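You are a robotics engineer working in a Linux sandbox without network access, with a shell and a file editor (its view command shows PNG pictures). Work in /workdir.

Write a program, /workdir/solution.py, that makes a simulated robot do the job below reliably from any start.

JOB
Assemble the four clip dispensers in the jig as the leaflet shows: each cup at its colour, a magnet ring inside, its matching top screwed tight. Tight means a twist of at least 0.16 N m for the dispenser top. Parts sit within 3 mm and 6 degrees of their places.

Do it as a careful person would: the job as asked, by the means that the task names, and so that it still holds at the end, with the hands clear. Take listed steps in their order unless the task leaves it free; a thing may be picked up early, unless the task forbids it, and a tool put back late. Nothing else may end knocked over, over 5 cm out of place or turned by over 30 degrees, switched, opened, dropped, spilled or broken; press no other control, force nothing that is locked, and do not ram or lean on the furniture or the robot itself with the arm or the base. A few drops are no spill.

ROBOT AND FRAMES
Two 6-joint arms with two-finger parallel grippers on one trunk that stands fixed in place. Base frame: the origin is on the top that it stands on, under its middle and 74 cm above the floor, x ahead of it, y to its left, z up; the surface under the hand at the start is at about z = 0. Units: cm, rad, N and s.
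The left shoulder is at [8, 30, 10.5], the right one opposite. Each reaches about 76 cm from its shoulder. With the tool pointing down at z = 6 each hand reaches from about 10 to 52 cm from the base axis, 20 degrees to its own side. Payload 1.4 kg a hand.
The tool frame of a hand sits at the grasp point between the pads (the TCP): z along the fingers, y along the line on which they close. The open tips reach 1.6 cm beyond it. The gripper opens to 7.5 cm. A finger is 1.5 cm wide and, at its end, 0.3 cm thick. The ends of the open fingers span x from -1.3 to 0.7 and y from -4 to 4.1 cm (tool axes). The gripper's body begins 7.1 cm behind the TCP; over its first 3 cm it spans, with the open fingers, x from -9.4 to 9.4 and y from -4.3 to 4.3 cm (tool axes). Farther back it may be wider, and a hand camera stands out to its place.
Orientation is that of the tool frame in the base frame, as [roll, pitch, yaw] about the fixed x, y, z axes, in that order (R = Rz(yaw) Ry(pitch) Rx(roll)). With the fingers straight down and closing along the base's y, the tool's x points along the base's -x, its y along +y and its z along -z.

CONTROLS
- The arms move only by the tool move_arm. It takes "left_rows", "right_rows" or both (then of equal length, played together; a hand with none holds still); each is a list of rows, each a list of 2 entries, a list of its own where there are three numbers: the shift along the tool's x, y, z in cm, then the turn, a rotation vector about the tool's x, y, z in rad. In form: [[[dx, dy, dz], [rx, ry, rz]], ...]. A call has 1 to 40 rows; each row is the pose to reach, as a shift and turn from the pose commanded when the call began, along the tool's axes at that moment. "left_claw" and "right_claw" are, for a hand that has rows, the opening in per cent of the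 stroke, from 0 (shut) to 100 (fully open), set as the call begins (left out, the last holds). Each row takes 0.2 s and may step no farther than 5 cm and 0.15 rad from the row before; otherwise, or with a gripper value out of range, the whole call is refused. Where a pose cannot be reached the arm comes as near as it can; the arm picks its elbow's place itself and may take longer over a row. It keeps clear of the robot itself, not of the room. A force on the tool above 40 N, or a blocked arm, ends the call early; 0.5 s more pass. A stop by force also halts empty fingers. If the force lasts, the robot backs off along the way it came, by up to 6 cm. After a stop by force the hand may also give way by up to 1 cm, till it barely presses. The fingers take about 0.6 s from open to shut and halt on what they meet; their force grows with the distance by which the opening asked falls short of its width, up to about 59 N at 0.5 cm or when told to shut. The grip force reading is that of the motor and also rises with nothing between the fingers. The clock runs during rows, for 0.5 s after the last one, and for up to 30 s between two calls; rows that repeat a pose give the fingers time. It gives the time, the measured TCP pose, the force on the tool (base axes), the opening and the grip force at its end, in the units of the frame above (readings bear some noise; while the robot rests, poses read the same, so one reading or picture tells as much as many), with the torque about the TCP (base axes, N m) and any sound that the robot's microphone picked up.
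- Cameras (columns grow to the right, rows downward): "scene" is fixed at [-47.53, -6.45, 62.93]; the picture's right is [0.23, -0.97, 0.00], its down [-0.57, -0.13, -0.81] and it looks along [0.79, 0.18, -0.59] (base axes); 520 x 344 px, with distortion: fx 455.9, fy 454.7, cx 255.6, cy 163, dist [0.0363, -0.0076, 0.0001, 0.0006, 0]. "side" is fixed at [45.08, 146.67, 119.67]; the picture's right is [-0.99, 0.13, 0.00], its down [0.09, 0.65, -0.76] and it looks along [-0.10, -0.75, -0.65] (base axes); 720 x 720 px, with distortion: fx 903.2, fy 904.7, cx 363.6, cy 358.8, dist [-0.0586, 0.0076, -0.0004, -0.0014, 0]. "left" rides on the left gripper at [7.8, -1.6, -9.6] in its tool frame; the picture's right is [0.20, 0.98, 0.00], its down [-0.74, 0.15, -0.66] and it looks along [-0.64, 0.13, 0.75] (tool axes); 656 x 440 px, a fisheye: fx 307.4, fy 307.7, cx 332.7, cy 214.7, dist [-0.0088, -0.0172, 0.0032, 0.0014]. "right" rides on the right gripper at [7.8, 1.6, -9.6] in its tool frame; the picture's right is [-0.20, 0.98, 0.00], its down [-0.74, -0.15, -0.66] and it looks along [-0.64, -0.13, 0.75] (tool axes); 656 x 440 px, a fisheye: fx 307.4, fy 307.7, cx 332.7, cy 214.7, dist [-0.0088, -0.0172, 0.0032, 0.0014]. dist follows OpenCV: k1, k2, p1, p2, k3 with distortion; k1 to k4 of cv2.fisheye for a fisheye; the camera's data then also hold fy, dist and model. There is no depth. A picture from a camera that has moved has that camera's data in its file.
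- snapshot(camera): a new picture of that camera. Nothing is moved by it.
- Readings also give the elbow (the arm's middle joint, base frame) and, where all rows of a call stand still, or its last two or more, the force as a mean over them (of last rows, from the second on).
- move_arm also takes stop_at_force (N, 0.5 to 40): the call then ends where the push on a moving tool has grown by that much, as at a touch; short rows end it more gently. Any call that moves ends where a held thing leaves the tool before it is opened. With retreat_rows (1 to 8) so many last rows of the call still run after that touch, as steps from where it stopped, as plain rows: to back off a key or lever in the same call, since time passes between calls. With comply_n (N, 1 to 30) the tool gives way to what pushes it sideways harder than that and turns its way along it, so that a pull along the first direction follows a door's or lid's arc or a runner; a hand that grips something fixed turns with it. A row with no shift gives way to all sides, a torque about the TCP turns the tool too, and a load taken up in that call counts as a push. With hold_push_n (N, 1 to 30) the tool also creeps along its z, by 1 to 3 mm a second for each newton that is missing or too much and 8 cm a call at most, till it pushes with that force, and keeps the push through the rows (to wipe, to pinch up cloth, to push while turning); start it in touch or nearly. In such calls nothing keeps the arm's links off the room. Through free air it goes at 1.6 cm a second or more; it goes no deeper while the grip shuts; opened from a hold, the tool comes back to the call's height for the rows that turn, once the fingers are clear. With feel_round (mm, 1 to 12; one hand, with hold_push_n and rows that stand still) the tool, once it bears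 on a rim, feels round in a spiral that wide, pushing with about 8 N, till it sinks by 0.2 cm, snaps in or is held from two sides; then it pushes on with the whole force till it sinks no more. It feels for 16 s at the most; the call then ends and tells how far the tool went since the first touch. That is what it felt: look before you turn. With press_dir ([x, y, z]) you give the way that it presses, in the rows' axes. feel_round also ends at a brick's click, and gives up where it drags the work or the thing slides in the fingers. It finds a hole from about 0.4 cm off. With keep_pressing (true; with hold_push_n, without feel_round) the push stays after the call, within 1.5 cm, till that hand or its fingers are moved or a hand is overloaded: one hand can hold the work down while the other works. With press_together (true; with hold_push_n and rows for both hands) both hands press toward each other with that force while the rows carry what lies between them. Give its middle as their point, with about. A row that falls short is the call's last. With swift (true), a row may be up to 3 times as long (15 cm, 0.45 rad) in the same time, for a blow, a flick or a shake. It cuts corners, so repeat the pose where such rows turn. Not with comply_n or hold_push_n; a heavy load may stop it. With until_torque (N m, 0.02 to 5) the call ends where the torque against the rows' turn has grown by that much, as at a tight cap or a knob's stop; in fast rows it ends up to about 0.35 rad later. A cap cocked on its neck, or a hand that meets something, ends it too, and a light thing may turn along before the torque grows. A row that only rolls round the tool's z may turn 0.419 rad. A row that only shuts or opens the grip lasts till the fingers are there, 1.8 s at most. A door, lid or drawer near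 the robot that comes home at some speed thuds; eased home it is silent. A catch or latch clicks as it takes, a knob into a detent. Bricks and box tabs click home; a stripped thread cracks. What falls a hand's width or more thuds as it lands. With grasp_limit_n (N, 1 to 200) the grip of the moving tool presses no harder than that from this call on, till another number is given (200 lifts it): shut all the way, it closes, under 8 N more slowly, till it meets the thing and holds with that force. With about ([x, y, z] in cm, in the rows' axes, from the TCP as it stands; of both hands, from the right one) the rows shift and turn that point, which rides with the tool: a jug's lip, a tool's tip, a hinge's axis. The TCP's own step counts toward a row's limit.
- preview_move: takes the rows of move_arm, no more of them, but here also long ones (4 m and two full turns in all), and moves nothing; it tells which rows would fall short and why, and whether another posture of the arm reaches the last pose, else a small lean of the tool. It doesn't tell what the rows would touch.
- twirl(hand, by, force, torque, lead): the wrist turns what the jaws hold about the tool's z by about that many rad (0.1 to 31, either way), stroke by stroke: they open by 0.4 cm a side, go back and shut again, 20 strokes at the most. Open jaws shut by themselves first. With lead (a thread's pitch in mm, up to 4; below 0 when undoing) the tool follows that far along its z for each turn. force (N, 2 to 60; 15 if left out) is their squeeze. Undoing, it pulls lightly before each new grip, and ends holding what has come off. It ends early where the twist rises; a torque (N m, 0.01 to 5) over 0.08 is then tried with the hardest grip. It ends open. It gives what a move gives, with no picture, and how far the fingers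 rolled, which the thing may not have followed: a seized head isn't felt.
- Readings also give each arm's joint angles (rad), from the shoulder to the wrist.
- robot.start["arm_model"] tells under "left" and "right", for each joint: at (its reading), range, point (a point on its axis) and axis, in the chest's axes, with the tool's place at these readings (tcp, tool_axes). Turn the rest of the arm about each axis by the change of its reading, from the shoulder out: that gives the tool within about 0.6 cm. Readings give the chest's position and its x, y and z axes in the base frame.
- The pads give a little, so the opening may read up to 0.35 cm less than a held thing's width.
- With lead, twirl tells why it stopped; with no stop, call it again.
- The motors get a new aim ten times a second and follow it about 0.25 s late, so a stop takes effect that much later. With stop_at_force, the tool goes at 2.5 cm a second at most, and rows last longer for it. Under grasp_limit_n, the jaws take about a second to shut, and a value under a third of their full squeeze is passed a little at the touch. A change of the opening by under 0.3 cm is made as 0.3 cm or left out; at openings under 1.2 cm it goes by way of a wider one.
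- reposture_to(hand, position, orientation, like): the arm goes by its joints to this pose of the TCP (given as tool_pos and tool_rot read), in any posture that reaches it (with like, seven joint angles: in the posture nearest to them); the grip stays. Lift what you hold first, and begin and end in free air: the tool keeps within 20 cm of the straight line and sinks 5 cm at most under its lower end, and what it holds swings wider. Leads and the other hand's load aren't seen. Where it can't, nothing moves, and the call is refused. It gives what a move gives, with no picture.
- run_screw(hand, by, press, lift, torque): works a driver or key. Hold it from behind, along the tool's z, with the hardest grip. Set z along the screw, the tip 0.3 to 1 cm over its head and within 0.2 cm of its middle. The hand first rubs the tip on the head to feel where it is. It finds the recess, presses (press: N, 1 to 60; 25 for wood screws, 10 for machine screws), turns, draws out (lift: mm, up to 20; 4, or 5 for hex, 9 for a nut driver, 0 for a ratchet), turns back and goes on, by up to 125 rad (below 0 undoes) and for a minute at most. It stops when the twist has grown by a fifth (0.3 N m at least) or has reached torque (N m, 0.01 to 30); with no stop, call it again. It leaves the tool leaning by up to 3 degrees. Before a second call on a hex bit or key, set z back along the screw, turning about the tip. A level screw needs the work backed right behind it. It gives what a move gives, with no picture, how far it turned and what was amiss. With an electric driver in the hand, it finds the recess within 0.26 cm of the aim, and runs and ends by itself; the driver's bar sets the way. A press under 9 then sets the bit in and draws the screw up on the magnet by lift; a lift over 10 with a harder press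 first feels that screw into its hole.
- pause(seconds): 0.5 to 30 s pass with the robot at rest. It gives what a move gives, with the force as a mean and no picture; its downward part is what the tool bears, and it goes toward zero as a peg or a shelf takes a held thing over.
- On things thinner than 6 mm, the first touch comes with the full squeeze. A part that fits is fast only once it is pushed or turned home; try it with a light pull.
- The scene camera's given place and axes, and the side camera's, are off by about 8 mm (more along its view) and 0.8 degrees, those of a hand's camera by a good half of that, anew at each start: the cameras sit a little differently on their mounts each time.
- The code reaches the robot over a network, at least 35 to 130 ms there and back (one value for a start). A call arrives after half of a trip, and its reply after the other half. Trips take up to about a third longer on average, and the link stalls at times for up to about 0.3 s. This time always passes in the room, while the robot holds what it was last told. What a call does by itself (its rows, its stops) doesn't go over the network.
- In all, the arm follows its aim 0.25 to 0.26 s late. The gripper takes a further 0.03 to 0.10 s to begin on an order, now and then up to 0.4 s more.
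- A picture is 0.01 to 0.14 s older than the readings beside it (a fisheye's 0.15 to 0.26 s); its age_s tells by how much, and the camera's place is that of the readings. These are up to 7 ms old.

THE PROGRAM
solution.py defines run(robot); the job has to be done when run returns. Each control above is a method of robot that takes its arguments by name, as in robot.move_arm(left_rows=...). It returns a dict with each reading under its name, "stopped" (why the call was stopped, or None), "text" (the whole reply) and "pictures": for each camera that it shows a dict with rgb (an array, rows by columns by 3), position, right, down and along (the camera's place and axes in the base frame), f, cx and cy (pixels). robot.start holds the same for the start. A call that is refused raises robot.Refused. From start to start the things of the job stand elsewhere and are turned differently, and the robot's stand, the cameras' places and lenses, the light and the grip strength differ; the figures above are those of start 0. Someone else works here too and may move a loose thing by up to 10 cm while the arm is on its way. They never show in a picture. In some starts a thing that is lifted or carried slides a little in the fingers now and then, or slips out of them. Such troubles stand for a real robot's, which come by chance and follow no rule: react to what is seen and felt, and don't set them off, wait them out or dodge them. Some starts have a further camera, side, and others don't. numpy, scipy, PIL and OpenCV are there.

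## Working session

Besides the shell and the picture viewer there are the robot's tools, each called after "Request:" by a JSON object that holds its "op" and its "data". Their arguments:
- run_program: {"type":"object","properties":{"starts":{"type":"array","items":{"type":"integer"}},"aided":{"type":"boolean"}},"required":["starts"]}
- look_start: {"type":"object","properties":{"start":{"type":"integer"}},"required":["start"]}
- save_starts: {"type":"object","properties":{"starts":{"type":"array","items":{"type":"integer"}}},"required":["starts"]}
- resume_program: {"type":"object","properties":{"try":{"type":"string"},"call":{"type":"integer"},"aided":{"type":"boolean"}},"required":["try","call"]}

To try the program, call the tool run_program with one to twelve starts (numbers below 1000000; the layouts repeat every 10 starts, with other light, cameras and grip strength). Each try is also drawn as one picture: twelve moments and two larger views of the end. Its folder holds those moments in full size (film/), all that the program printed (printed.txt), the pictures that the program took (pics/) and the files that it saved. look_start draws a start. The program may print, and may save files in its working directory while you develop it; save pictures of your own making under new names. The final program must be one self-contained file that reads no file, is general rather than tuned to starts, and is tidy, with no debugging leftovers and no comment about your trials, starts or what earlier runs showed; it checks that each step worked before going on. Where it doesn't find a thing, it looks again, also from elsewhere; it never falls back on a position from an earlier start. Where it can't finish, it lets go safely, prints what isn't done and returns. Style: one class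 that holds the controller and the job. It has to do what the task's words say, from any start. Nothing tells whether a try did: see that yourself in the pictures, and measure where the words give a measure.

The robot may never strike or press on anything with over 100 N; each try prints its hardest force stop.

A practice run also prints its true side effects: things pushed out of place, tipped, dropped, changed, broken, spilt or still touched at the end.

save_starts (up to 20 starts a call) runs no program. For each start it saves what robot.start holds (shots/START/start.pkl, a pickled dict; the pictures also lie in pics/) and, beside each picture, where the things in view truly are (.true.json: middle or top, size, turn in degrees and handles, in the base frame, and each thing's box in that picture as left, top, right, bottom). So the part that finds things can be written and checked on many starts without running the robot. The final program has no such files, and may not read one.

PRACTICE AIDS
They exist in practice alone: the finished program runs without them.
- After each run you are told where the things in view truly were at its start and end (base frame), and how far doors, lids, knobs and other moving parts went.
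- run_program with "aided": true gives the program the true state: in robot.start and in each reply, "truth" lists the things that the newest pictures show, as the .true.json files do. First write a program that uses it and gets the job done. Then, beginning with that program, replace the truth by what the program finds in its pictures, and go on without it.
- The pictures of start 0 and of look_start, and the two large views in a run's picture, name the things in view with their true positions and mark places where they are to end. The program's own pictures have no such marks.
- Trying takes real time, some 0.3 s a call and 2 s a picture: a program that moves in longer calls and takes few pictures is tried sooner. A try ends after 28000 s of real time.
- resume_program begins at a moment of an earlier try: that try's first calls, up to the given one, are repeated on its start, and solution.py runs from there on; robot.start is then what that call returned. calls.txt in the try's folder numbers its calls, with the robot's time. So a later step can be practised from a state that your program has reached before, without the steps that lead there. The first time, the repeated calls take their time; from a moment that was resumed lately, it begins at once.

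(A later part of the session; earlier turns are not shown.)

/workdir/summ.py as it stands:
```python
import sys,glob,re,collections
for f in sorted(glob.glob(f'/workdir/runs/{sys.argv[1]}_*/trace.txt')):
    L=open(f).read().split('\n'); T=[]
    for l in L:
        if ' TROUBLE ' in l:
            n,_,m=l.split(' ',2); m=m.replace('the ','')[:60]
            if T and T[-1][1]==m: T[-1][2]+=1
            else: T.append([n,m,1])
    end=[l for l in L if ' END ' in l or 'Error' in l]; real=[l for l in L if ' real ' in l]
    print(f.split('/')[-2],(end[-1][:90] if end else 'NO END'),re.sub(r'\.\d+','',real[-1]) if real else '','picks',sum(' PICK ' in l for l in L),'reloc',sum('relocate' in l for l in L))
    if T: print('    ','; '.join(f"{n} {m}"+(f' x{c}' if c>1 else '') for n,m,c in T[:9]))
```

Request:
{"op": "run_program", "data": {"starts": [160,161,162,163,164,165,166,167,168,169,172,173]}}

```text
start 160: the program ran to its end; ended at 1004 s after 496 calls; force stops 0; side effects: none; picture: runs/028_start160/film.png
truly, at the start (base frame, cm): dispenser cup middle [54.8, 43.9, 2.9], turned -146.0 degrees; magnet ring middle [33.9, 27.8, 0.5], turned -45.0 degrees; dispenser cup middle [57.8, 16.5, 2.9], turned -124.0 degrees; magnet ring middle [36.9, 21.8, 0.5], turned -67.0 degrees; dispenser cup middle [54.1, 28.0, 2.9], turned -101.0 degrees; magnet ring middle [32.5, 17.2, 0.5], turned -36.0 degrees; dispenser cup middle [51.4, 37.3, 2.9], turned -143.0 degrees; magnet ring middle [26.3, 11.0, 0.5], turned -23.0 degrees; dispenser top middle [9.4, -17.6, 1.0], turned -80.0 degrees; dispenser top middle [15.2, 11.4, 1.0], turned -75.0 degrees; dispenser top middle [13.4, -2.5, 1.0], turned -46.0 degrees; dispenser top middle [19.4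, -7.2, 1.0], turned -23.0 degrees; leaflet middle [56.6, -8.8, 13.3], turned -136.0 degrees; postal box lid flap middle [55.8, 58.6, 0.2], turned to 0.0 degrees (shut 90.0, open 0.0); postal box left lid wing middle [69.4, 56.9, 0.2], turned to 0.0 degrees (shut 90.0, open 0.0); postal box lid middle [61.9, 64.7, 0.2], turned to 0.0 degrees (shut 90.0, open 0.0)
truly, at the end (base frame, cm): dispenser cup middle [46.3, 19.4, 3.8], turned 134.0 degrees; magnet ring middle [46.3, 19.5, 6.8], turned -88.0 degrees; dispenser cup middle [40.0, 13.1, 3.8], turned -136.0 degrees; magnet ring middle [33.6, 6.8, 6.8], turned -100.0 degrees; dispenser cup middle [33.6, 6.7, 3.8], turned -136.0 degrees; magnet ring middle [27.2, 0.3, 6.8], turned -59.0 degrees; dispenser cup middle [27.2, 0.3, 3.8], turned 134.0 degrees; magnet ring middle [40.0, 13.1, 6.8], turned -27.0 degrees; dispenser top middle [46.3, 19.4, 6.7], turned 168.0 degrees; dispenser top middle [40.0, 13.1, 6.7], turned -137.0 degrees; dispenser top middle [33.6, 6.7, 6.7], turned -79.0 degrees; dispenser top middle [27.2, 0.3, 6.7], turned -63.0 degrees; green lead middle [-17.1, -33.6, 0.2]; postal box lid flap middle [55.8, 58.6, 0.2], turned to 0.0 degrees (shut 90.0, open 0.0)
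truly, parts that move: postal box lid flap turns from 90 (shut) to 0 (open) degrees: 0 at the start, 0 to 0 on the way, 0 at the end; postal box left lid wing turns from 90 (shut) to 0 (open) degrees: 0 at the start, 0 to 0 on the way, 0 at the end; postal box lid turns from 90 (shut) to 0 (open) degrees: 0 at the start, 0 to 0 on the way, 0 at the end; postal box right lid wing turns from 90 (shut) to 0 (open) degrees: 0 at the start, 0 to 0 on the way, 0 at the end
All four dispensers are assembled.

start 161: the program ran to its end; ended at 1044 s after 520 calls; force stops 0; side effects: none; picture: runs/028_start161/film.png
truly, at the start (base frame, cm): dispenser cup middle [45.2, 40.4, 2.9], turned -113.0 degrees; magnet ring middle [25.8, 29.9, 0.5], turned -57.0 degrees; dispenser cup middle [54.6, 15.8, 2.9], turned -147.0 degrees; magnet ring middle [31.5, 21.4, 0.5], turned -76.0 degrees; dispenser cup middle [64.3, 37.3, 2.9], turned -154.0 degrees; magnet ring middle [28.5, 16.1, 0.5], turned -60.0 degrees; dispenser cup middle [51.7, 28.4, 2.9], turned -124.0 degrees; magnet ring middle [19.4, 3.0, 0.5], turned -23.0 degrees; dispenser top middle [25.3, -17.3, 1.0], turned -12.0 degrees; dispenser top middle [12.4, 0.4, 1.0], turned -32.0 degrees; dispenser top middle [18.8, -5.9, 1.0], turned -69.0 degrees; dispenser top middle [8.1, -9.8, 1.0], turned -39.0 degrees; postal box lid flap middle [55.8, 58.6, 0.2], turned to 0.0 degrees (shut 90.0, open 0.0); leaflet middle [58.0, -4.2, 13.3], turned -139.0 degrees; postal box left lid wing middle [69.4, 56.9, 0.2], turned to 0.0 degrees (shut 90.0, open 0.0); postal box lid middle [61.9, 64.7, 0.2], turned to 0.0 degrees (shut 90.0, open 0.0)
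truly, at the end (base frame, cm): dispenser cup middle [46.3, 19.5, 3.8], turned -136.0 degrees; magnet ring middle [27.2, 0.4, 6.8], turned -122.0 degrees; dispenser cup middle [39.9, 13.1, 3.8], turned -136.0 degrees; magnet ring middle [46.3, 19.5, 6.8], turned -106.0 degrees; dispenser cup middle [33.6, 6.7, 3.8], turned 134.0 degrees; magnet ring middle [40.0, 13.1, 6.8], turned -81.0 degrees; dispenser cup middle [27.2, 0.3, 3.8], turned -135.0 degrees; magnet ring middle [33.5, 6.8, 6.8], turned -22.0 degrees; dispenser top middle [46.3, 19.5, 6.7], turned -21.0 degrees; dispenser top middle [39.9, 13.1, 6.7], turned -79.0 degrees; dispenser top middle [33.6, 6.7, 6.7], turned -95.0 degrees; dispenser top middle [27.2, 0.3, 6.7], turned 13.0 degrees; green lead middle [-17.1, -33.6, 0.2]; postal box lid flap middle [55.8, 58.6, 0.2], turned to 0.0 degrees (shut 90.0, open 0.0)
truly, parts that move: postal box lid flap turns from 90 (shut) to 0 (open) degrees: 0 at the start, 0 to 0 on the way, 0 at the end; postal box left lid wing turns from 90 (shut) to 0 (open) degrees: 0 at the start, 0 to 0 on the way, 0 at the end; postal box lid turns from 90 (shut) to 0 (open) degrees: 0 at the start, 0 to 0 on the way, 0 at the end; postal box right lid wing turns from 90 (shut) to 0 (open) degrees: 0 at the start, 0 to 0 on the way, 0 at the end; postal box left back ear turns from 90 (shut) to 0 (open) degrees: 0 at the start, 0 to 0 on the way, 0 at the end
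All four dispensers are assembled.

start 162: the program ran to its end; ended at 1002 s after 509 calls; force stops 0; side effects: none; picture: runs/028_start162/film.png
truly, at the start (base frame, cm): dispenser cup middle [54.5, 43.5, 2.9], turned -119.0 degrees; magnet ring middle [41.6, 29.3, 0.5], turned -16.0 degrees; dispenser cup middle [54.3, 27.9, 2.9], turned -153.0 degrees; magnet ring middle [33.7, 20.4, 0.5], turned -46.0 degrees; dispenser cup middle [64.4, 27.0, 2.9], turned -149.0 degrees; magnet ring middle [26.2, 16.5, 0.5], turned -32.0 degrees; dispenser cup middle [34.4, 32.7, 2.9], turned -138.0 degrees; magnet ring middle [18.9, 6.9, 0.5], turned -69.0 degrees; dispenser top middle [24.9, -21.7, 1.0], turned -33.0 degrees; dispenser top middle [9.9, 8.8, 1.0], turned -72.0 degrees; dispenser top middle [18.3, -14.1, 1.0], turned -64.0 degrees; dispenser top middle [14.6, -2.7, 1.0], turned -42.0 degrees; leaflet middle [52.7, -0.2, 13.3], turned -128.0 degrees; postal box lid flap middle [55.8, 58.6, 0.2], turned to 0.0 degrees (shut 90.0, open 0.0); postal box left lid wing middle [69.4, 56.9, 0.2], turned to 0.0 degrees (shut 90.0, open 0.0); postal box lid middle [61.9, 64.7, 0.2], turned to 0.0 degrees (shut 90.0, open 0.0)
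truly, at the end (base frame, cm): dispenser cup middle [46.3, 19.5, 3.8], turned -135.0 degrees; magnet ring middle [46.4, 19.4, 6.8], turned -63.0 degrees; dispenser cup middle [40.0, 13.0, 3.8], turned 134.0 degrees; magnet ring middle [27.2, 0.3, 6.8], turned -76.0 degrees; dispenser cup middle [33.6, 6.7, 3.8], turned -136.0 degrees; magnet ring middle [39.9, 13.1, 6.8], turned -48.0 degrees; dispenser cup middle [27.2, 0.3, 3.8], turned 134.0 degrees; magnet ring middle [33.6, 6.7, 6.8], turned -58.0 degrees; dispenser top middle [46.3, 19.5, 6.7], turned -27.0 degrees; dispenser top middle [40.0, 13.0, 6.7], turned -103.0 degrees; dispenser top middle [33.6, 6.7, 6.7], turned -101.0 degrees; dispenser top middle [27.2, 0.3, 6.7], turned -77.0 degrees; green lead middle [-17.1, -33.6, 0.2]; postal box lid flap middle [55.8, 58.6, 0.2], turned to 0.0 degrees (shut 90.0, open 0.0); leaflet middle [52.7, -0.2, 13.3], turned -128.0 degrees
truly, parts that move: postal box lid flap turns from 90 (shut) to 0 (open) degrees: 0 at the start, 0 to 0 on the way, 0 at the end; postal box left lid wing turns from 90 (shut) to 0 (open) degrees: 0 at the start, 0 to 0 on the way, 0 at the end; postal box lid turns from 90 (shut) to 0 (open) degrees: 0 at the start, 0 to 0 on the way, 0 at the end; postal box right lid wing turns from 90 (shut) to 0 (open) degrees: 0 at the start, 0 to 0 on the way, 0 at the end
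All four dispensers are assembled.

start 163: the program ran to its end; ended at 1066 s after 533 calls; force stops 0; side effects: none; picture: runs/028_start163/film.png
truly, at the start (base frame, cm): dispenser cup middle [57.1, 43.9, 2.9], turned -147.0 degrees; magnet ring middle [23.4, 24.2, 0.5], turned -9.0 degrees; dispenser cup middle [55.1, 29.5, 2.9], turned -155.0 degrees; magnet ring middle [32.1, 20.1, 0.5], turned -46.0 degrees; dispenser cup middle [70.8, 22.8, 2.9], turned -121.0 degrees; magnet ring middle [35.5, 24.3, 0.5], turned -55.0 degrees; dispenser cup middle [37.9, 40.1, 2.9], turned -98.0 degrees; magnet ring middle [17.9, 2.3, 0.5], turned -52.0 degrees; dispenser top middle [26.5, -18.8, 1.0], turned -8.0 degrees; dispenser top middle [6.6, 9.3, 1.0], turned -64.0 degrees; dispenser top middle [17.0, -12.4, 1.0], turned -70.0 degrees; dispenser top middle [9.7, -17.1, 1.0], turned -54.0 degrees; leaflet middle [53.7, -2.9, 13.3], turned -154.0 degrees; postal box lid flap middle [55.8, 58.6, 0.2], turned to 0.0 degrees (shut 90.0, open 0.0); postal box left lid wing middle [69.4, 56.9, 0.2], turned to 0.0 degrees (shut 90.0, open 0.0); postal box lid middle [61.9, 64.7, 0.2], turned to 0.0 degrees (shut 90.0, open 0.0)
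truly, at the end (base frame, cm): dispenser cup middle [46.3, 19.4, 3.8], turned 133.0 degrees; magnet ring middle [40.0, 13.1, 6.8], turned -52.0 degrees; dispenser cup middle [40.0, 13.1, 3.8], turned 134.0 degrees; magnet ring middle [27.2, 0.4, 6.8], turned -74.0 degrees; dispenser cup middle [33.6, 6.7, 3.8], turned -136.0 degrees; magnet ring middle [33.5, 6.7, 6.8], turned -108.0 degrees; dispenser cup middle [27.2, 0.3, 3.8], turned -136.0 degrees; magnet ring middle [46.3, 19.4, 6.8], turned -32.0 degrees; dispenser top middle [46.3, 19.4, 6.7], turned -52.0 degrees; dispenser top middle [40.0, 13.1, 6.7], turned -131.0 degrees; dispenser top middle [33.6, 6.7, 6.7], turned -105.0 degrees; dispenser top middle [27.2, 0.3, 6.7], turned -48.0 degrees; green lead middle [-17.1, -33.6, 0.2]; postal box lid flap middle [55.8, 58.6, 0.2], turned to 0.0 degrees (shut 90.0, open 0.0)
truly, parts that move: postal box lid flap turns from 90 (shut) to 0 (open) degrees: 0 at the start, 0 to 0 on the way, 0 at the end; postal box left lid wing turns from 90 (shut) to 0 (open) degrees: 0 at the start, 0 to 0 on the way, 0 at the end; postal box lid turns from 90 (shut) to 0 (open) degrees: 0 at the start, 0 to 0 on the way, 0 at the end; postal box right lid wing turns from 90 (shut) to 0 (open) degrees: 0 at the start, 0 to 0 on the way, 0 at the end; postal box left back ear turns from 90 (shut) to 0 (open) degrees: 0 at the start, 0 to 0 on the way, 0 at the end
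All four dispensers are assembled.

start 164: the program ran to its end; ended at 1293 s after 631 calls; force stops 0; side effects: none; picture: runs/028_start164/film.png
truly, at the start (base frame, cm): dispenser cup middle [46.1, 43.6, 2.9], turned -113.0 degrees; magnet ring middle [42.2, 30.4, 0.5], turned -35.0 degrees; dispenser cup middle [58.7, 19.9, 2.9], turned -152.0 degrees; magnet ring middle [35.9, 26.2, 0.5], turned -16.0 degrees; dispenser cup middle [53.9, 27.7, 2.9], turned -130.0 degrees; magnet ring middle [30.2, 18.5, 0.5], turned -31.0 degrees; dispenser cup middle [48.9, 33.8, 2.9], turned -117.0 degrees; magnet ring middle [23.7, 10.2, 0.5], turned -13.0 degrees; dispenser top middle [16.8, -21.4, 1.0], turned -32.0 degrees; dispenser top middle [10.5, 1.9, 1.0], turned -56.0 degrees; dispenser top middle [33.0, -10.8, 1.0], turned -53.0 degrees; dispenser top middle [17.1, -2.5, 1.0], turned -77.0 degrees; leaflet middle [63.8, 1.6, 13.3], turned -137.0 degrees; postal box lid flap middle [55.8, 58.6, 0.2], turned to 0.0 degrees (shut 90.0, open 0.0); postal box left lid wing middle [69.4, 56.9, 0.2], turned to 0.0 degrees (shut 90.0, open 0.0); postal box lid middle [61.9, 64.7, 0.2], turned to 0.0 degrees (shut 90.0, open 0.0)
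truly, at the end (base frame, cm): dispenser cup middle [46.3, 19.5, 3.8], turned -136.0 degrees; magnet ring middle [33.6, 6.7, 6.8], turned -82.0 degrees; dispenser cup middle [40.0, 13.1, 3.8], turned -135.0 degrees; magnet ring middle [46.3, 19.4, 6.8], turned -37.0 degrees; dispenser cup middle [33.6, 6.7, 3.8], turned 134.0 degrees; magnet ring middle [27.2, 0.4, 6.8], turned -52.0 degrees; dispenser cup middle [27.2, 0.3, 3.8], turned -136.0 degrees; magnet ring middle [40.0, 13.1, 6.8], turned -12.0 degrees; dispenser top middle [46.3, 19.5, 6.7], turned 1.0 degrees; dispenser top middle [40.0, 13.1, 6.7], turned -86.0 degrees; dispenser top middle [33.6, 6.7, 6.7], turned -152.0 degrees; dispenser top middle [27.2, 0.3, 6.7], turned -73.0 degrees; green lead middle [-17.1, -33.6, 0.2]; postal box lid flap middle [55.8, 58.6, 0.2], turned to 0.0 degrees (shut 90.0, open 0.0)
truly, parts that move: postal box lid flap turns from 90 (shut) to 0 (open) degrees: 0 at the start, 0 to 0 on the way, 0 at the end; postal box left lid wing turns from 90 (shut) to 0 (open) degrees: 0 at the start, 0 to 0 on the way, 0 at the end; postal box lid turns from 90 (shut) to 0 (open) degrees: 0 at the start, 0 to 0 on the way, 0 at the end; postal box right lid wing turns from 90 (shut) to 0 (open) degrees: 0 at the start, 0 to 0 on the way, 0 at the end
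All four dispensers are assembled.

start 165: the program ran to its end; ended at 923 s after 477 calls; force stops 0; side effects: none; picture: runs/028_start165/film.png
truly, at the start (base frame, cm): dispenser cup middle [56.4, 41.5, 2.9], turned -175.0 degrees; magnet ring middle [42.7, 30.2, 0.5], turned -19.0 degrees; dispenser cup middle [61.6, 25.2, 2.9], turned -133.0 degrees; magnet ring middle [28.8, 20.3, 0.5], turned -70.0 degrees; dispenser cup middle [53.2, 26.8, 2.9], turned -155.0 degrees; magnet ring middle [34.9, 24.5, 0.5], turned -66.0 degrees; dispenser cup middle [49.2, 33.2, 2.9], turned -133.0 degrees; magnet ring middle [26.5, 11.0, 0.5], turned -16.0 degrees; dispenser top middle [27.7, -18.3, 1.0], turned -40.0 degrees; dispenser top middle [12.4, 8.4, 1.0], turned -56.0 degrees; dispenser top middle [22.1, -7.6, 1.0], turned -20.0 degrees; dispenser top middle [10.4, -6.3, 1.0], turned -58.0 degrees; leaflet middle [53.1, -3.4, 13.3], turned -131.0 degrees; postal box lid flap middle [55.8, 58.6, 0.2], turned to 0.0 degrees (shut 90.0, open 0.0); postal box left lid wing middle [69.4, 56.9, 0.2], turned to 0.0 degrees (shut 90.0, open 0.0); postal box lid middle [61.9, 64.7, 0.2], turned to 0.0 degrees (shut 90.0, open 0.0)
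truly, at the end (base frame, cm): dispenser cup middle [46.3, 19.4, 3.8], turned 134.0 degrees; magnet ring middle [33.6, 6.7, 6.8], turned -66.0 degrees; dispenser cup middle [40.0, 13.1, 3.8], turned -136.0 degrees; magnet ring middle [39.9, 13.1, 6.8], turned -92.0 degrees; dispenser cup middle [33.6, 6.7, 3.8], turned 134.0 degrees; magnet ring middle [46.3, 19.4, 6.8], turned -103.0 degrees; dispenser cup middle [27.2, 0.3, 3.8], turned 134.0 degrees; magnet ring middle [27.2, 0.4, 6.8], turned -19.0 degrees; dispenser top middle [46.3, 19.4, 6.7], turned -48.0 degrees; dispenser top middle [40.0, 13.1, 6.7], turned -94.0 degrees; dispenser top middle [33.6, 6.7, 6.7], turned -19.0 degrees; dispenser top middle [27.2, 0.3, 6.7], turned -86.0 degrees; green lead middle [-17.1, -33.6, 0.2]; postal box lid flap middle [55.8, 58.6, 0.2], turned to 0.0 degrees (shut 90.0, open 0.0)
truly, parts that move: postal box lid flap turns from 90 (shut) to 0 (open) degrees: 0 at the start, 0 to 0 on the way, 0 at the end; postal box left lid wing turns from 90 (shut) to 0 (open) degrees: 0 at the start, 0 to 0 on the way, 0 at the end; postal box lid turns from 90 (shut) to 0 (open) degrees: 0 at the start, 0 to 0 on the way, 0 at the end; postal box right lid wing turns from 90 (shut) to 0 (open) degrees: 0 at the start, 0 to 0 on the way, 0 at the end; postal box left back ear turns from 90 (shut) to 0 (open) degrees: 0 at the start, 0 to 0 on the way, 0 at the end
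All four dispensers are assembled.

start 166: the program ran to its end; ended at 1030 s after 516 calls; force stops 0; side effects: none; picture: runs/028_start166/film.png
truly, at the start (base frame, cm): dispenser cup middle [57.5, 40.1, 2.9], turned -176.0 degrees; magnet ring middle [38.2, 25.1, 0.5], turned -13.0 degrees; dispenser cup middle [54.8, 28.1, 2.9], turned -170.0 degrees; magnet ring middle [31.1, 16.9, 0.5], turned -45.0 degrees; dispenser cup middle [65.3, 32.5, 2.9], turned -132.0 degrees; magnet ring middle [29.0, 22.8, 0.5], turned -59.0 degrees; dispenser cup middle [39.3, 35.0, 2.9], turned -117.0 degrees; magnet ring middle [20.3, 8.3, 0.5], turned -11.0 degrees; dispenser top middle [20.4, -25.8, 1.0], turned -77.0 degrees; dispenser top middle [15.6, 2.4, 1.0], turned -13.0 degrees; dispenser top middle [29.2, -9.0, 1.0], turned -60.0 degrees; dispenser top middle [6.5, 9.5, 1.0], turned -34.0 degrees; leaflet middle [60.9, 2.2, 13.3], turned -149.0 degrees; postal box lid flap middle [55.8, 58.6, 0.2], turned to 0.0 degrees (shut 90.0, open 0.0); postal box left lid wing middle [69.4, 56.9, 0.2], turned to 0.0 degrees (shut 90.0, open 0.0); postal box lid middle [61.9, 64.7, 0.2], turned to 0.0 degrees (shut 90.0, open 0.0)
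truly, at the end (base frame, cm): dispenser cup middle [46.3, 19.4, 3.8], turned 134.0 degrees; magnet ring middle [27.2, 0.4, 6.8], turned -54.0 degrees; dispenser cup middle [39.9, 13.1, 3.8], turned 134.0 degrees; magnet ring middle [39.9, 13.1, 6.8], turned -66.0 degrees; dispenser cup middle [33.6, 6.7, 3.8], turned -136.0 degrees; magnet ring middle [33.6, 6.7, 6.8], turned -91.0 degrees; dispenser cup middle [27.2, 0.3, 3.8], turned -136.0 degrees; magnet ring middle [46.3, 19.5, 6.8], turned -2.0 degrees; dispenser top middle [46.3, 19.4, 6.7], turned -20.0 degrees; dispenser top middle [39.9, 13.1, 6.7], turned -55.0 degrees; dispenser top middle [33.6, 6.7, 6.7], turned -112.0 degrees; dispenser top middle [27.2, 0.3, 6.7], turned -102.0 degrees; green lead middle [-17.1, -33.6, 0.2]; postal box lid flap middle [55.8, 58.6, 0.2], turned to 0.0 degrees (shut 90.0, open 0.0)
truly, parts that move: postal box lid flap turns from 90 (shut) to 0 (open) degrees: 0 at the start, 0 to 0 on the way, 0 at the end; postal box left lid wing turns from 90 (shut) to 0 (open) degrees: 0 at the start, 0 to 0 on the way, 0 at the end; postal box lid turns from 90 (shut) to 0 (open) degrees: 0 at the start, 0 to 0 on the way, 0 at the end; postal box right lid wing turns from 90 (shut) to 0 (open) degrees: 0 at the start, 0 to 0 on the way, 0 at the end; postal box left back ear turns from 90 (shut) to 0 (open) degrees: 0 at the start, 0 to 0 on the way, 0 at the end
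All four dispensers are assembled.

start 167: the program ran to its end; ended at 1088 s after 544 calls; force stops 0; side effects: none; picture: runs/028_start167/film.png
truly, at the start (base frame, cm): dispenser cup middle [41.1, 41.1, 2.9], turned 179.0 degrees; magnet ring middle [34.4, 26.5, 0.5], turned -51.0 degrees; dispenser cup middle [54.1, 27.1, 2.9], turned -164.0 degrees; magnet ring middle [34.9, 19.6, 0.5], turned -54.0 degrees; dispenser cup middle [65.4, 34.3, 2.9], turned -99.0 degrees; magnet ring middle [26.9, 15.3, 0.5], turned -23.0 degrees; dispenser cup middle [45.5, 32.7, 2.9], turned -166.0 degrees; magnet ring middle [17.7, 19.3, 0.5], turned -64.0 degrees; dispenser top middle [15.8, -17.8, 1.0], turned -21.0 degrees; dispenser top middle [13.3, 2.8, 1.0], turned -16.0 degrees; dispenser top middle [30.2, -8.8, 1.0], turned -62.0 degrees; dispenser top middle [9.1, -10.3, 1.0], turned -41.0 degrees; leaflet middle [55.9, -5.7, 13.3], turned -140.0 degrees; postal box lid flap middle [55.8, 58.6, 0.2], turned to 0.0 degrees (shut 90.0, open 0.0); postal box left lid wing middle [69.4, 56.9, 0.2], turned to 0.0 degrees (shut 90.0, open 0.0); postal box lid middle [61.9, 64.7, 0.2], turned to 0.0 degrees (shut 90.0, open 0.0)
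truly, at the end (base frame, cm): dispenser cup middle [46.3, 19.4, 3.8], turned 134.0 degrees; magnet ring middle [40.0, 13.1, 6.8], turned -94.0 degrees; dispenser cup middle [40.0, 13.1, 3.8], turned 134.0 degrees; magnet ring middle [33.6, 6.8, 6.8], turned -81.0 degrees; dispenser cup middle [33.6, 6.7, 3.8], turned -136.0 degrees; magnet ring middle [46.3, 19.5, 6.8], turned -34.0 degrees; dispenser cup middle [27.2, 0.4, 3.8], turned 134.0 degrees; magnet ring middle [27.2, 0.3, 6.8], turned -111.0 degrees; dispenser top middle [46.3, 19.4, 6.7], turned -16.0 degrees; dispenser top middle [40.0, 13.1, 6.7], turned -58.0 degrees; dispenser top middle [33.6, 6.7, 6.7], turned 24.0 degrees; dispenser top middle [27.2, 0.4, 6.7], turned -52.0 degrees; green lead middle [-17.1, -33.6, 0.2]; postal box lid flap middle [55.8, 58.6, 0.2], turned to 0.0 degrees (shut 90.0, open 0.0)
truly, parts that move: postal box lid flap turns from 90 (shut) to 0 (open) degrees: 0 at the start, 0 to 0 on the way, 0 at the end; postal box left lid wing turns from 90 (shut) to 0 (open) degrees: 0 at the start, 0 to 0 on the way, 0 at the end; postal box lid turns from 90 (shut) to 0 (open) degrees: 0 at the start, 0 to 0 on the way, 0 at the end; postal box right lid wing turns from 90 (shut) to 0 (open) degrees: 0 at the start, 0 to 0 on the way, 0 at the end; postal box left back ear turns from 90 (shut) to 0 (open) degrees: 0 at the start, 0 to 0 on the way, 0 at the end
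All four dispensers are assembled.

start 168: the program ran to its end; ended at 983 s after 519 calls; force stops 0; side effects: none; picture: runs/028_start168/film.png
truly, at the start (base frame, cm): dispenser cup middle [47.6, 46.6, 2.9], turned -141.0 degrees; magnet ring middle [43.5, 28.1, 0.5], turned -46.0 degrees; dispenser cup middle [56.9, 27.4, 2.9], turned -166.0 degrees; magnet ring middle [30.9, 16.5, 0.5], turned -40.0 degrees; dispenser cup middle [65.1, 36.9, 2.9], turned -159.0 degrees; magnet ring middle [25.9, 12.8, 0.5], turned -56.0 degrees; dispenser cup middle [41.4, 34.9, 2.9], turned -106.0 degrees; magnet ring middle [17.9, 14.1, 0.5], turned -14.0 degrees; dispenser top middle [10.1, -17.7, 1.0], turned -55.0 degrees; dispenser top middle [7.5, 9.6, 1.0], turned -40.0 degrees; dispenser top middle [16.7, 0.8, 1.0], turned -25.0 degrees; dispenser top middle [7.8, -6.8, 1.0], turned -42.0 degrees; postal box lid flap middle [55.8, 58.6, 0.2], turned to 0.0 degrees (shut 90.0, open 0.0); leaflet middle [56.1, -3.6, 13.3], turned -122.0 degrees; postal box left lid wing middle [69.4, 56.9, 0.2], turned to 0.0 degrees (shut 90.0, open 0.0); postal box lid middle [61.9, 64.7, 0.2], turned to 0.0 degrees (shut 90.0, open 0.0)
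truly, at the end (base frame, cm): dispenser cup middle [46.3, 19.4, 3.8], turned 134.0 degrees; magnet ring middle [27.2, 0.4, 6.8], turned -59.0 degrees; dispenser cup middle [39.9, 13.1, 3.8], turned 134.0 degrees; magnet ring middle [46.4, 19.4, 6.8], turned -57.0 degrees; dispenser cup middle [33.6, 6.7, 3.8], turned 134.0 degrees; magnet ring middle [39.9, 13.1, 6.8], turned -59.0 degrees; dispenser cup middle [27.2, 0.3, 3.8], turned -136.0 degrees; magnet ring middle [33.6, 6.7, 6.8], turned -10.0 degrees; dispenser top middle [46.3, 19.4, 6.7], turned -164.0 degrees; dispenser top middle [39.9, 13.1, 6.7], turned -95.0 degrees; dispenser top middle [33.6, 6.7, 6.7], turned -81.0 degrees; dispenser top middle [27.2, 0.3, 6.7], turned -155.0 degrees; green lead middle [-17.1, -33.6, 0.2]; postal box lid flap middle [55.8, 58.6, 0.2], turned to 0.0 degrees (shut 90.0, open 0.0)
truly, parts that move: postal box lid flap turns from 90 (shut) to 0 (open) degrees: 0 at the start, 0 to 0 on the way, 0 at the end; postal box left lid wing turns from 90 (shut) to 0 (open) degrees: 0 at the start, 0 to 0 on the way, 0 at the end; postal box lid turns from 90 (shut) to 0 (open) degrees: 0 at the start, 0 to 0 on the way, 0 at the end; postal box right lid wing turns from 90 (shut) to 0 (open) degrees: 0 at the start, 0 to 0 on the way, 0 at the end; postal box left back ear turns from 90 (shut) to 0 (open) degrees: 0 at the start, 0 to 0 on the way, 0 at the end
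All four dispensers are assembled.

start 169: the program ran to its end; ended at 1097 s after 594 calls; force stops 0; side effects: none; picture: runs/028_start169/film.png
truly, at the start (base frame, cm): dispenser cup middle [42.6, 40.8, 2.9], turned 178.0 degrees; magnet ring middle [41.4, 24.5, 0.5], turned -24.0 degrees; dispenser cup middle [56.3, 24.0, 2.9], turned -120.0 degrees; magnet ring middle [24.5, 21.6, 0.5], turned -34.0 degrees; dispenser cup middle [62.8, 36.4, 2.9], turned -150.0 degrees; magnet ring middle [24.0, 13.7, 0.5], turned -68.0 degrees; dispenser cup middle [49.2, 32.0, 2.9], turned -144.0 degrees; magnet ring middle [19.4, 6.6, 0.5], turned -66.0 degrees; dispenser top middle [17.8, -22.4, 1.0], turned -25.0 degrees; dispenser top middle [13.9, 15.5, 1.0], turned -38.0 degrees; dispenser top middle [22.0, -8.5, 1.0], turned -52.0 degrees; dispenser top middle [10.6, -6.3, 1.0], turned -47.0 degrees; leaflet middle [52.7, -0.5, 13.3], turned -136.0 degrees; postal box lid flap middle [55.8, 58.6, 0.2], turned to 0.0 degrees (shut 90.0, open 0.0); postal box left lid wing middle [69.4, 56.9, 0.2], turned to 0.0 degrees (shut 90.0, open 0.0); postal box lid middle [61.9, 64.7, 0.2], turned to 0.0 degrees (shut 90.0, open 0.0)
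truly, at the end (base frame, cm): dispenser cup middle [46.3, 19.5, 3.8], turned 135.0 degrees; magnet ring middle [27.2, 0.3, 6.8], turned -31.0 degrees; dispenser cup middle [40.0, 13.1, 3.8], turned -136.0 degrees; magnet ring middle [40.0, 13.1, 6.8], turned -48.0 degrees; dispenser cup middle [33.6, 6.7, 3.8], turned 134.0 degrees; magnet ring middle [33.6, 6.7, 6.8], turned -76.0 degrees; dispenser cup middle [27.2, 0.3, 3.8], turned 134.0 degrees; magnet ring middle [46.4, 19.5, 6.8], turned -52.0 degrees; dispenser top middle [46.3, 19.5, 6.7], turned -4.0 degrees; dispenser top middle [40.0, 13.1, 6.7], turned -117.0 degrees; dispenser top middle [33.6, 6.7, 6.7], turned -67.0 degrees; dispenser top middle [27.2, 0.3, 6.7], turned -75.0 degrees; green lead middle [-17.1, -33.6, 0.2]; postal box lid flap middle [55.8, 58.6, 0.2], turned to 0.0 degrees (shut 90.0, open 0.0); leaflet middle [52.7, -0.5, 13.3], turned -136.0 degrees
truly, parts that move: postal box lid flap turns from 90 (shut) to 0 (open) degrees: 0 at the start, 0 to 0 on the way, 0 at the end; postal box left lid wing turns from 90 (shut) to 0 (open) degrees: 0 at the start, 0 to 0 on the way, 0 at the end; postal box lid turns from 90 (shut) to 0 (open) degrees: 0 at the start, 0 to 0 on the way, 0 at the end; postal box right lid wing turns from 90 (shut) to 0 (open) degrees: 0 at the start, 0 to 0 on the way, 0 at the end; postal box left back ear turns from 90 (shut) to 0 (open) degrees: 0 at the start, 0 to 0 on the way, 0 at the end
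All four dispensers are assembled.

start 172: the program ran to its end; ended at 945 s after 477 calls; force stops 0; side effects: none; picture: runs/028_start172/film.png
truly, at the start (base frame, cm): dispenser cup middle [54.5, 43.5, 2.9], turned -119.0 degrees; magnet ring middle [41.6, 29.3, 0.5], turned -16.0 degrees; dispenser cup middle [54.3, 27.9, 2.9], turned -153.0 degrees; magnet ring middle [33.7, 20.4, 0.5], turned -46.0 degrees; dispenser cup middle [64.4, 27.0, 2.9], turned -149.0 degrees; magnet ring middle [26.2, 16.5, 0.5], turned -32.0 degrees; dispenser cup middle [34.4, 32.7, 2.9], turned -138.0 degrees; magnet ring middle [18.9, 6.9, 0.5], turned -69.0 degrees; dispenser top middle [24.9, -21.7, 1.0], turned -33.0 degrees; dispenser top middle [9.9, 8.8, 1.0], turned -72.0 degrees; dispenser top middle [18.3, -14.1, 1.0], turned -64.0 degrees; dispenser top middle [14.6, -2.7, 1.0], turned -42.0 degrees; leaflet middle [52.7, -0.2, 13.3], turned -128.0 degrees; postal box lid flap middle [55.8, 58.6, 0.2], turned to 0.0 degrees (shut 90.0, open 0.0); postal box left lid wing middle [69.4, 56.9, 0.2], turned to 0.0 degrees (shut 90.0, open 0.0); postal box lid middle [61.9, 64.7, 0.2], turned to 0.0 degrees (shut 90.0, open 0.0)
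truly, at the end (base frame, cm): dispenser cup middle [46.3, 19.4, 3.8], turned -136.0 degrees; magnet ring middle [46.4, 19.4, 6.8], turned -63.0 degrees; dispenser cup middle [39.9, 13.1, 3.8], turned 134.0 degrees; magnet ring middle [33.5, 6.8, 6.8], turned -75.0 degrees; dispenser cup middle [33.6, 6.7, 3.8], turned -136.0 degrees; magnet ring middle [39.9, 13.1, 6.8], turned -44.0 degrees; dispenser cup middle [27.2, 0.4, 3.8], turned 134.0 degrees; magnet ring middle [27.2, 0.4, 6.8], turned -54.0 degrees; dispenser top middle [46.3, 19.4, 6.7], turned -28.0 degrees; dispenser top middle [39.9, 13.1, 6.7], turned -104.0 degrees; dispenser top middle [33.6, 6.7, 6.7], turned -100.0 degrees; dispenser top middle [27.2, 0.4, 6.7], turned -76.0 degrees; green lead middle [-17.1, -33.6, 0.2]; postal box lid flap middle [55.8, 58.6, 0.2], turned to 0.0 degrees (shut 90.0, open 0.0); leaflet middle [52.7, -0.2, 13.3], turned -128.0 degrees
truly, parts that move: postal box lid flap turns from 90 (shut) to 0 (open) degrees: 0 at the start, 0 to 0 on the way, 0 at the end; postal box left lid wing turns from 90 (shut) to 0 (open) degrees: 0 at the start, 0 to 0 on the way, 0 at the end; postal box lid turns from 90 (shut) to 0 (open) degrees: 0 at the start, 0 to 0 on the way, 0 at the end; postal box right lid wing turns from 90 (shut) to 0 (open) degrees: 0 at the start, 0 to 0 on the way, 0 at the end
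All four dispensers are assembled.

start 173: the program ran to its end; ended at 1106 s after 578 calls; force stops 0; side effects: none; picture: runs/028_start173/film.png
truly, at the start (base frame, cm): dispenser cup middle [57.1, 43.9, 2.9], turned -147.0 degrees; magnet ring middle [23.4, 24.2, 0.5], turned -9.0 degrees; dispenser cup middle [55.1, 29.5, 2.9], turned -155.0 degrees; magnet ring middle [32.1, 20.1, 0.5], turned -46.0 degrees; dispenser cup middle [70.8, 22.8, 2.9], turned -121.0 degrees; magnet ring middle [35.5, 24.3, 0.5], turned -55.0 degrees; dispenser cup middle [37.9, 40.1, 2.9], turned -98.0 degrees; magnet ring middle [17.9, 2.3, 0.5], turned -52.0 degrees; dispenser top middle [26.5, -18.8, 1.0], turned -8.0 degrees; dispenser top middle [6.6, 9.3, 1.0], turned -64.0 degrees; dispenser top middle [17.0, -12.4, 1.0], turned -70.0 degrees; dispenser top middle [9.7, -17.1, 1.0], turned -54.0 degrees; leaflet middle [53.7, -2.9, 13.3], turned -154.0 degrees; postal box lid flap middle [55.8, 58.6, 0.2], turned to 0.0 degrees (shut 90.0, open 0.0); postal box left lid wing middle [69.4, 56.9, 0.2], turned to 0.0 degrees (shut 90.0, open 0.0); postal box lid middle [61.9, 64.7, 0.2], turned to 0.0 degrees (shut 90.0, open 0.0)
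truly, at the end (base frame, cm): dispenser cup middle [46.3, 19.4, 3.8], turned 134.0 degrees; magnet ring middle [27.2, 0.4, 6.8], turned -75.0 degrees; dispenser cup middle [40.0, 13.1, 3.8], turned 134.0 degrees; magnet ring middle [40.0, 13.1, 6.8], turned -90.0 degrees; dispenser cup middle [33.6, 6.7, 3.8], turned -137.0 degrees; magnet ring middle [33.6, 6.7, 6.8], turned -92.0 degrees; dispenser cup middle [27.2, 0.3, 3.8], turned -136.0 degrees; magnet ring middle [46.4, 19.4, 6.8], turned -34.0 degrees; dispenser top middle [46.3, 19.4, 6.7], turned -94.0 degrees; dispenser top middle [40.0, 13.1, 6.7], turned -132.0 degrees; dispenser top middle [33.6, 6.7, 6.7], turned -105.0 degrees; dispenser top middle [27.2, 0.3, 6.7], turned -48.0 degrees; green lead middle [-17.1, -33.6, 0.2]; postal box lid flap middle [55.8, 58.6, 0.2], turned to 0.0 degrees (shut 90.0, open 0.0)
truly, parts that move: postal box lid flap turns from 90 (shut) to 0 (open) degrees: 0 at the start, 0 to 0 on the way, 0 at the end; postal box left lid wing turns from 90 (shut) to 0 (open) degrees: 0 at the start, 0 to 0 on the way, 0 at the end; postal box lid turns from 90 (shut) to 0 (open) degrees: 0 at the start, 0 to 0 on the way, 0 at the end; postal box right lid wing turns from 90 (shut) to 0 (open) degrees: 0 at the start, 0 to 0 on the way, 0 at the end; postal box left back ear turns from 90 (shut) to 0 (open) degrees: 0 at the start, 0 to 0 on the way, 0 at the end
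All four dispensers are assembled.
```

```bash
cd /workdir && ls && python3 summ.py 028 | head -80
```

```text
__pycache__
crop.py
drops.py
ed.py
final_028.py
fit0.py
fit003.pkl
fit003b.pkl
geo.py
lib0.py
lint.py
mk
mkfinal
mont.py
off.py
p1.py
p2.py
p3.py
p4.py
p5.py
p6.py
pics
runs
shots
show.py
solution.py
src
src_023
src_025
src_026
src_027
src_028
src_ctx3
src_ctx4
src_ctx5
start0
strays.py
summ.py
t1.py
t10.py
t11.py
t12.py
t13.py
t14.py
t15.py
t16.py
t17.py
t18.py
t19.py
t2.py
t20.py
t21.py
t22.py
t23.py
t24.py
t25.py
t26.py
t2b.py
t3.py
t30.py
t31.py
t32.py
t33.py
t34.py
t4.py
t40.py
t41.py
t42.py
t43.py
t44.py
t45.py
t46.py
t5.py
t50.py
t51.py
t52.py
t6.py
t60.py
t61.py
t62.py
t63.py
t64.py
t65.py
t66.py
t7.py
t70.py
t71.py
t72.py
t73.py
t74.py
t75.py
t76.py
t8.py
t9.py
tr.sh
v
028_start160 496 END [] 496 real 1189 cpu 68 sim 1003 picks 16 reloc 6
     407 top is no longer where it was
028_start161 520 END [] 520 real 1246 cpu 72 sim 1043 picks 17 reloc 6
     250 left arm was stopped: stopped in row 20 (left hand): held th; 330 left arm was stopped: stopped in row 28 (left hand): held th
028_start162 509 END [] 509 real 1226 cpu 72 sim 1001 picks 16 reloc 11
028_start163 533 END [] 533 real 1255 cpu 66 sim 1066 picks 17 reloc 7
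028_start164 631 END [] 631 real 1498 cpu 116 sim 1293 picks 23 reloc 8
     59 cup has slid in fingers; 72 cup is no longer where it was; 77 something is in way of cup; 97 cup is no longer where it was; 212 a cup is nowhere to be seen; 380 something is in way of top x2
028_start165 477 END [] 477 real 1134 cpu 62 sim 923 picks 16 reloc 8
     21 cup is no longer where it was
028_start166 516 END [] 516 real 1232 cpu 60 sim 1029 picks 16 reloc 5
028_start167 544 END [] 544 real 1294 cpu 72 sim 1087 picks 19 reloc 6
     257 left arm was stopped: stopped in row 15 (left hand): held th; 410 left arm was stopped: stopped in row 12 (left hand): held th
028_start168 519 END [] 519 real 1215 cpu 68 sim 983 picks 16 reloc 7
     430 left arm was stopped: out of reach
028_start169 594 END [] 594 real 1346 cpu 89 sim 1097 picks 19 reloc 7
     149 ring is not between fingers; 450 left arm was stopped: stopped in row 18 (left hand): held th
028_start172 477 END [] 477 real 1146 cpu 63 sim 945 picks 15 reloc 9
028_start173 578 END [] 578 real 1333 cpu 69 sim 1105 picks 19 reloc 6
     230 ring has slid in fingers; 368 top rests on cup's rim; 446 left arm was stopped: stopped in row 6 (left hand): held thi
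```

```bash
cd /workdir && cat mkfinal && diff -r src src_028 && wc -l final_028.py src/*.py
```

```text
#!/bin/bash
cd /workdir/src; (cat a_head.py b_ctrl.py c_job.py | grep -v '#D$'; printf '\n\ndef run(robot):\n    DispenserJob(robot).run()\n') > ../solution.py; cd ..; python3 -m py_compile solution.py; python3 lint.py
  1841 final_028.py
   703 src/a_head.py
   577 src/b_ctrl.py
   589 src/c_job.py
    50 src/dev.py
    43 src/drop.py
    29 src/exp1.py
    17 src/exp2.py
    11 src/exp3.py
    13 src/exp4.py
    24 src/exp5.py
    33 src/exp6.py
    22 src/exp7.py
    20 src/exp8.py
     6 src/exp9.py
     8 src/full.py
    12 src/quick.py
  3998 total
```

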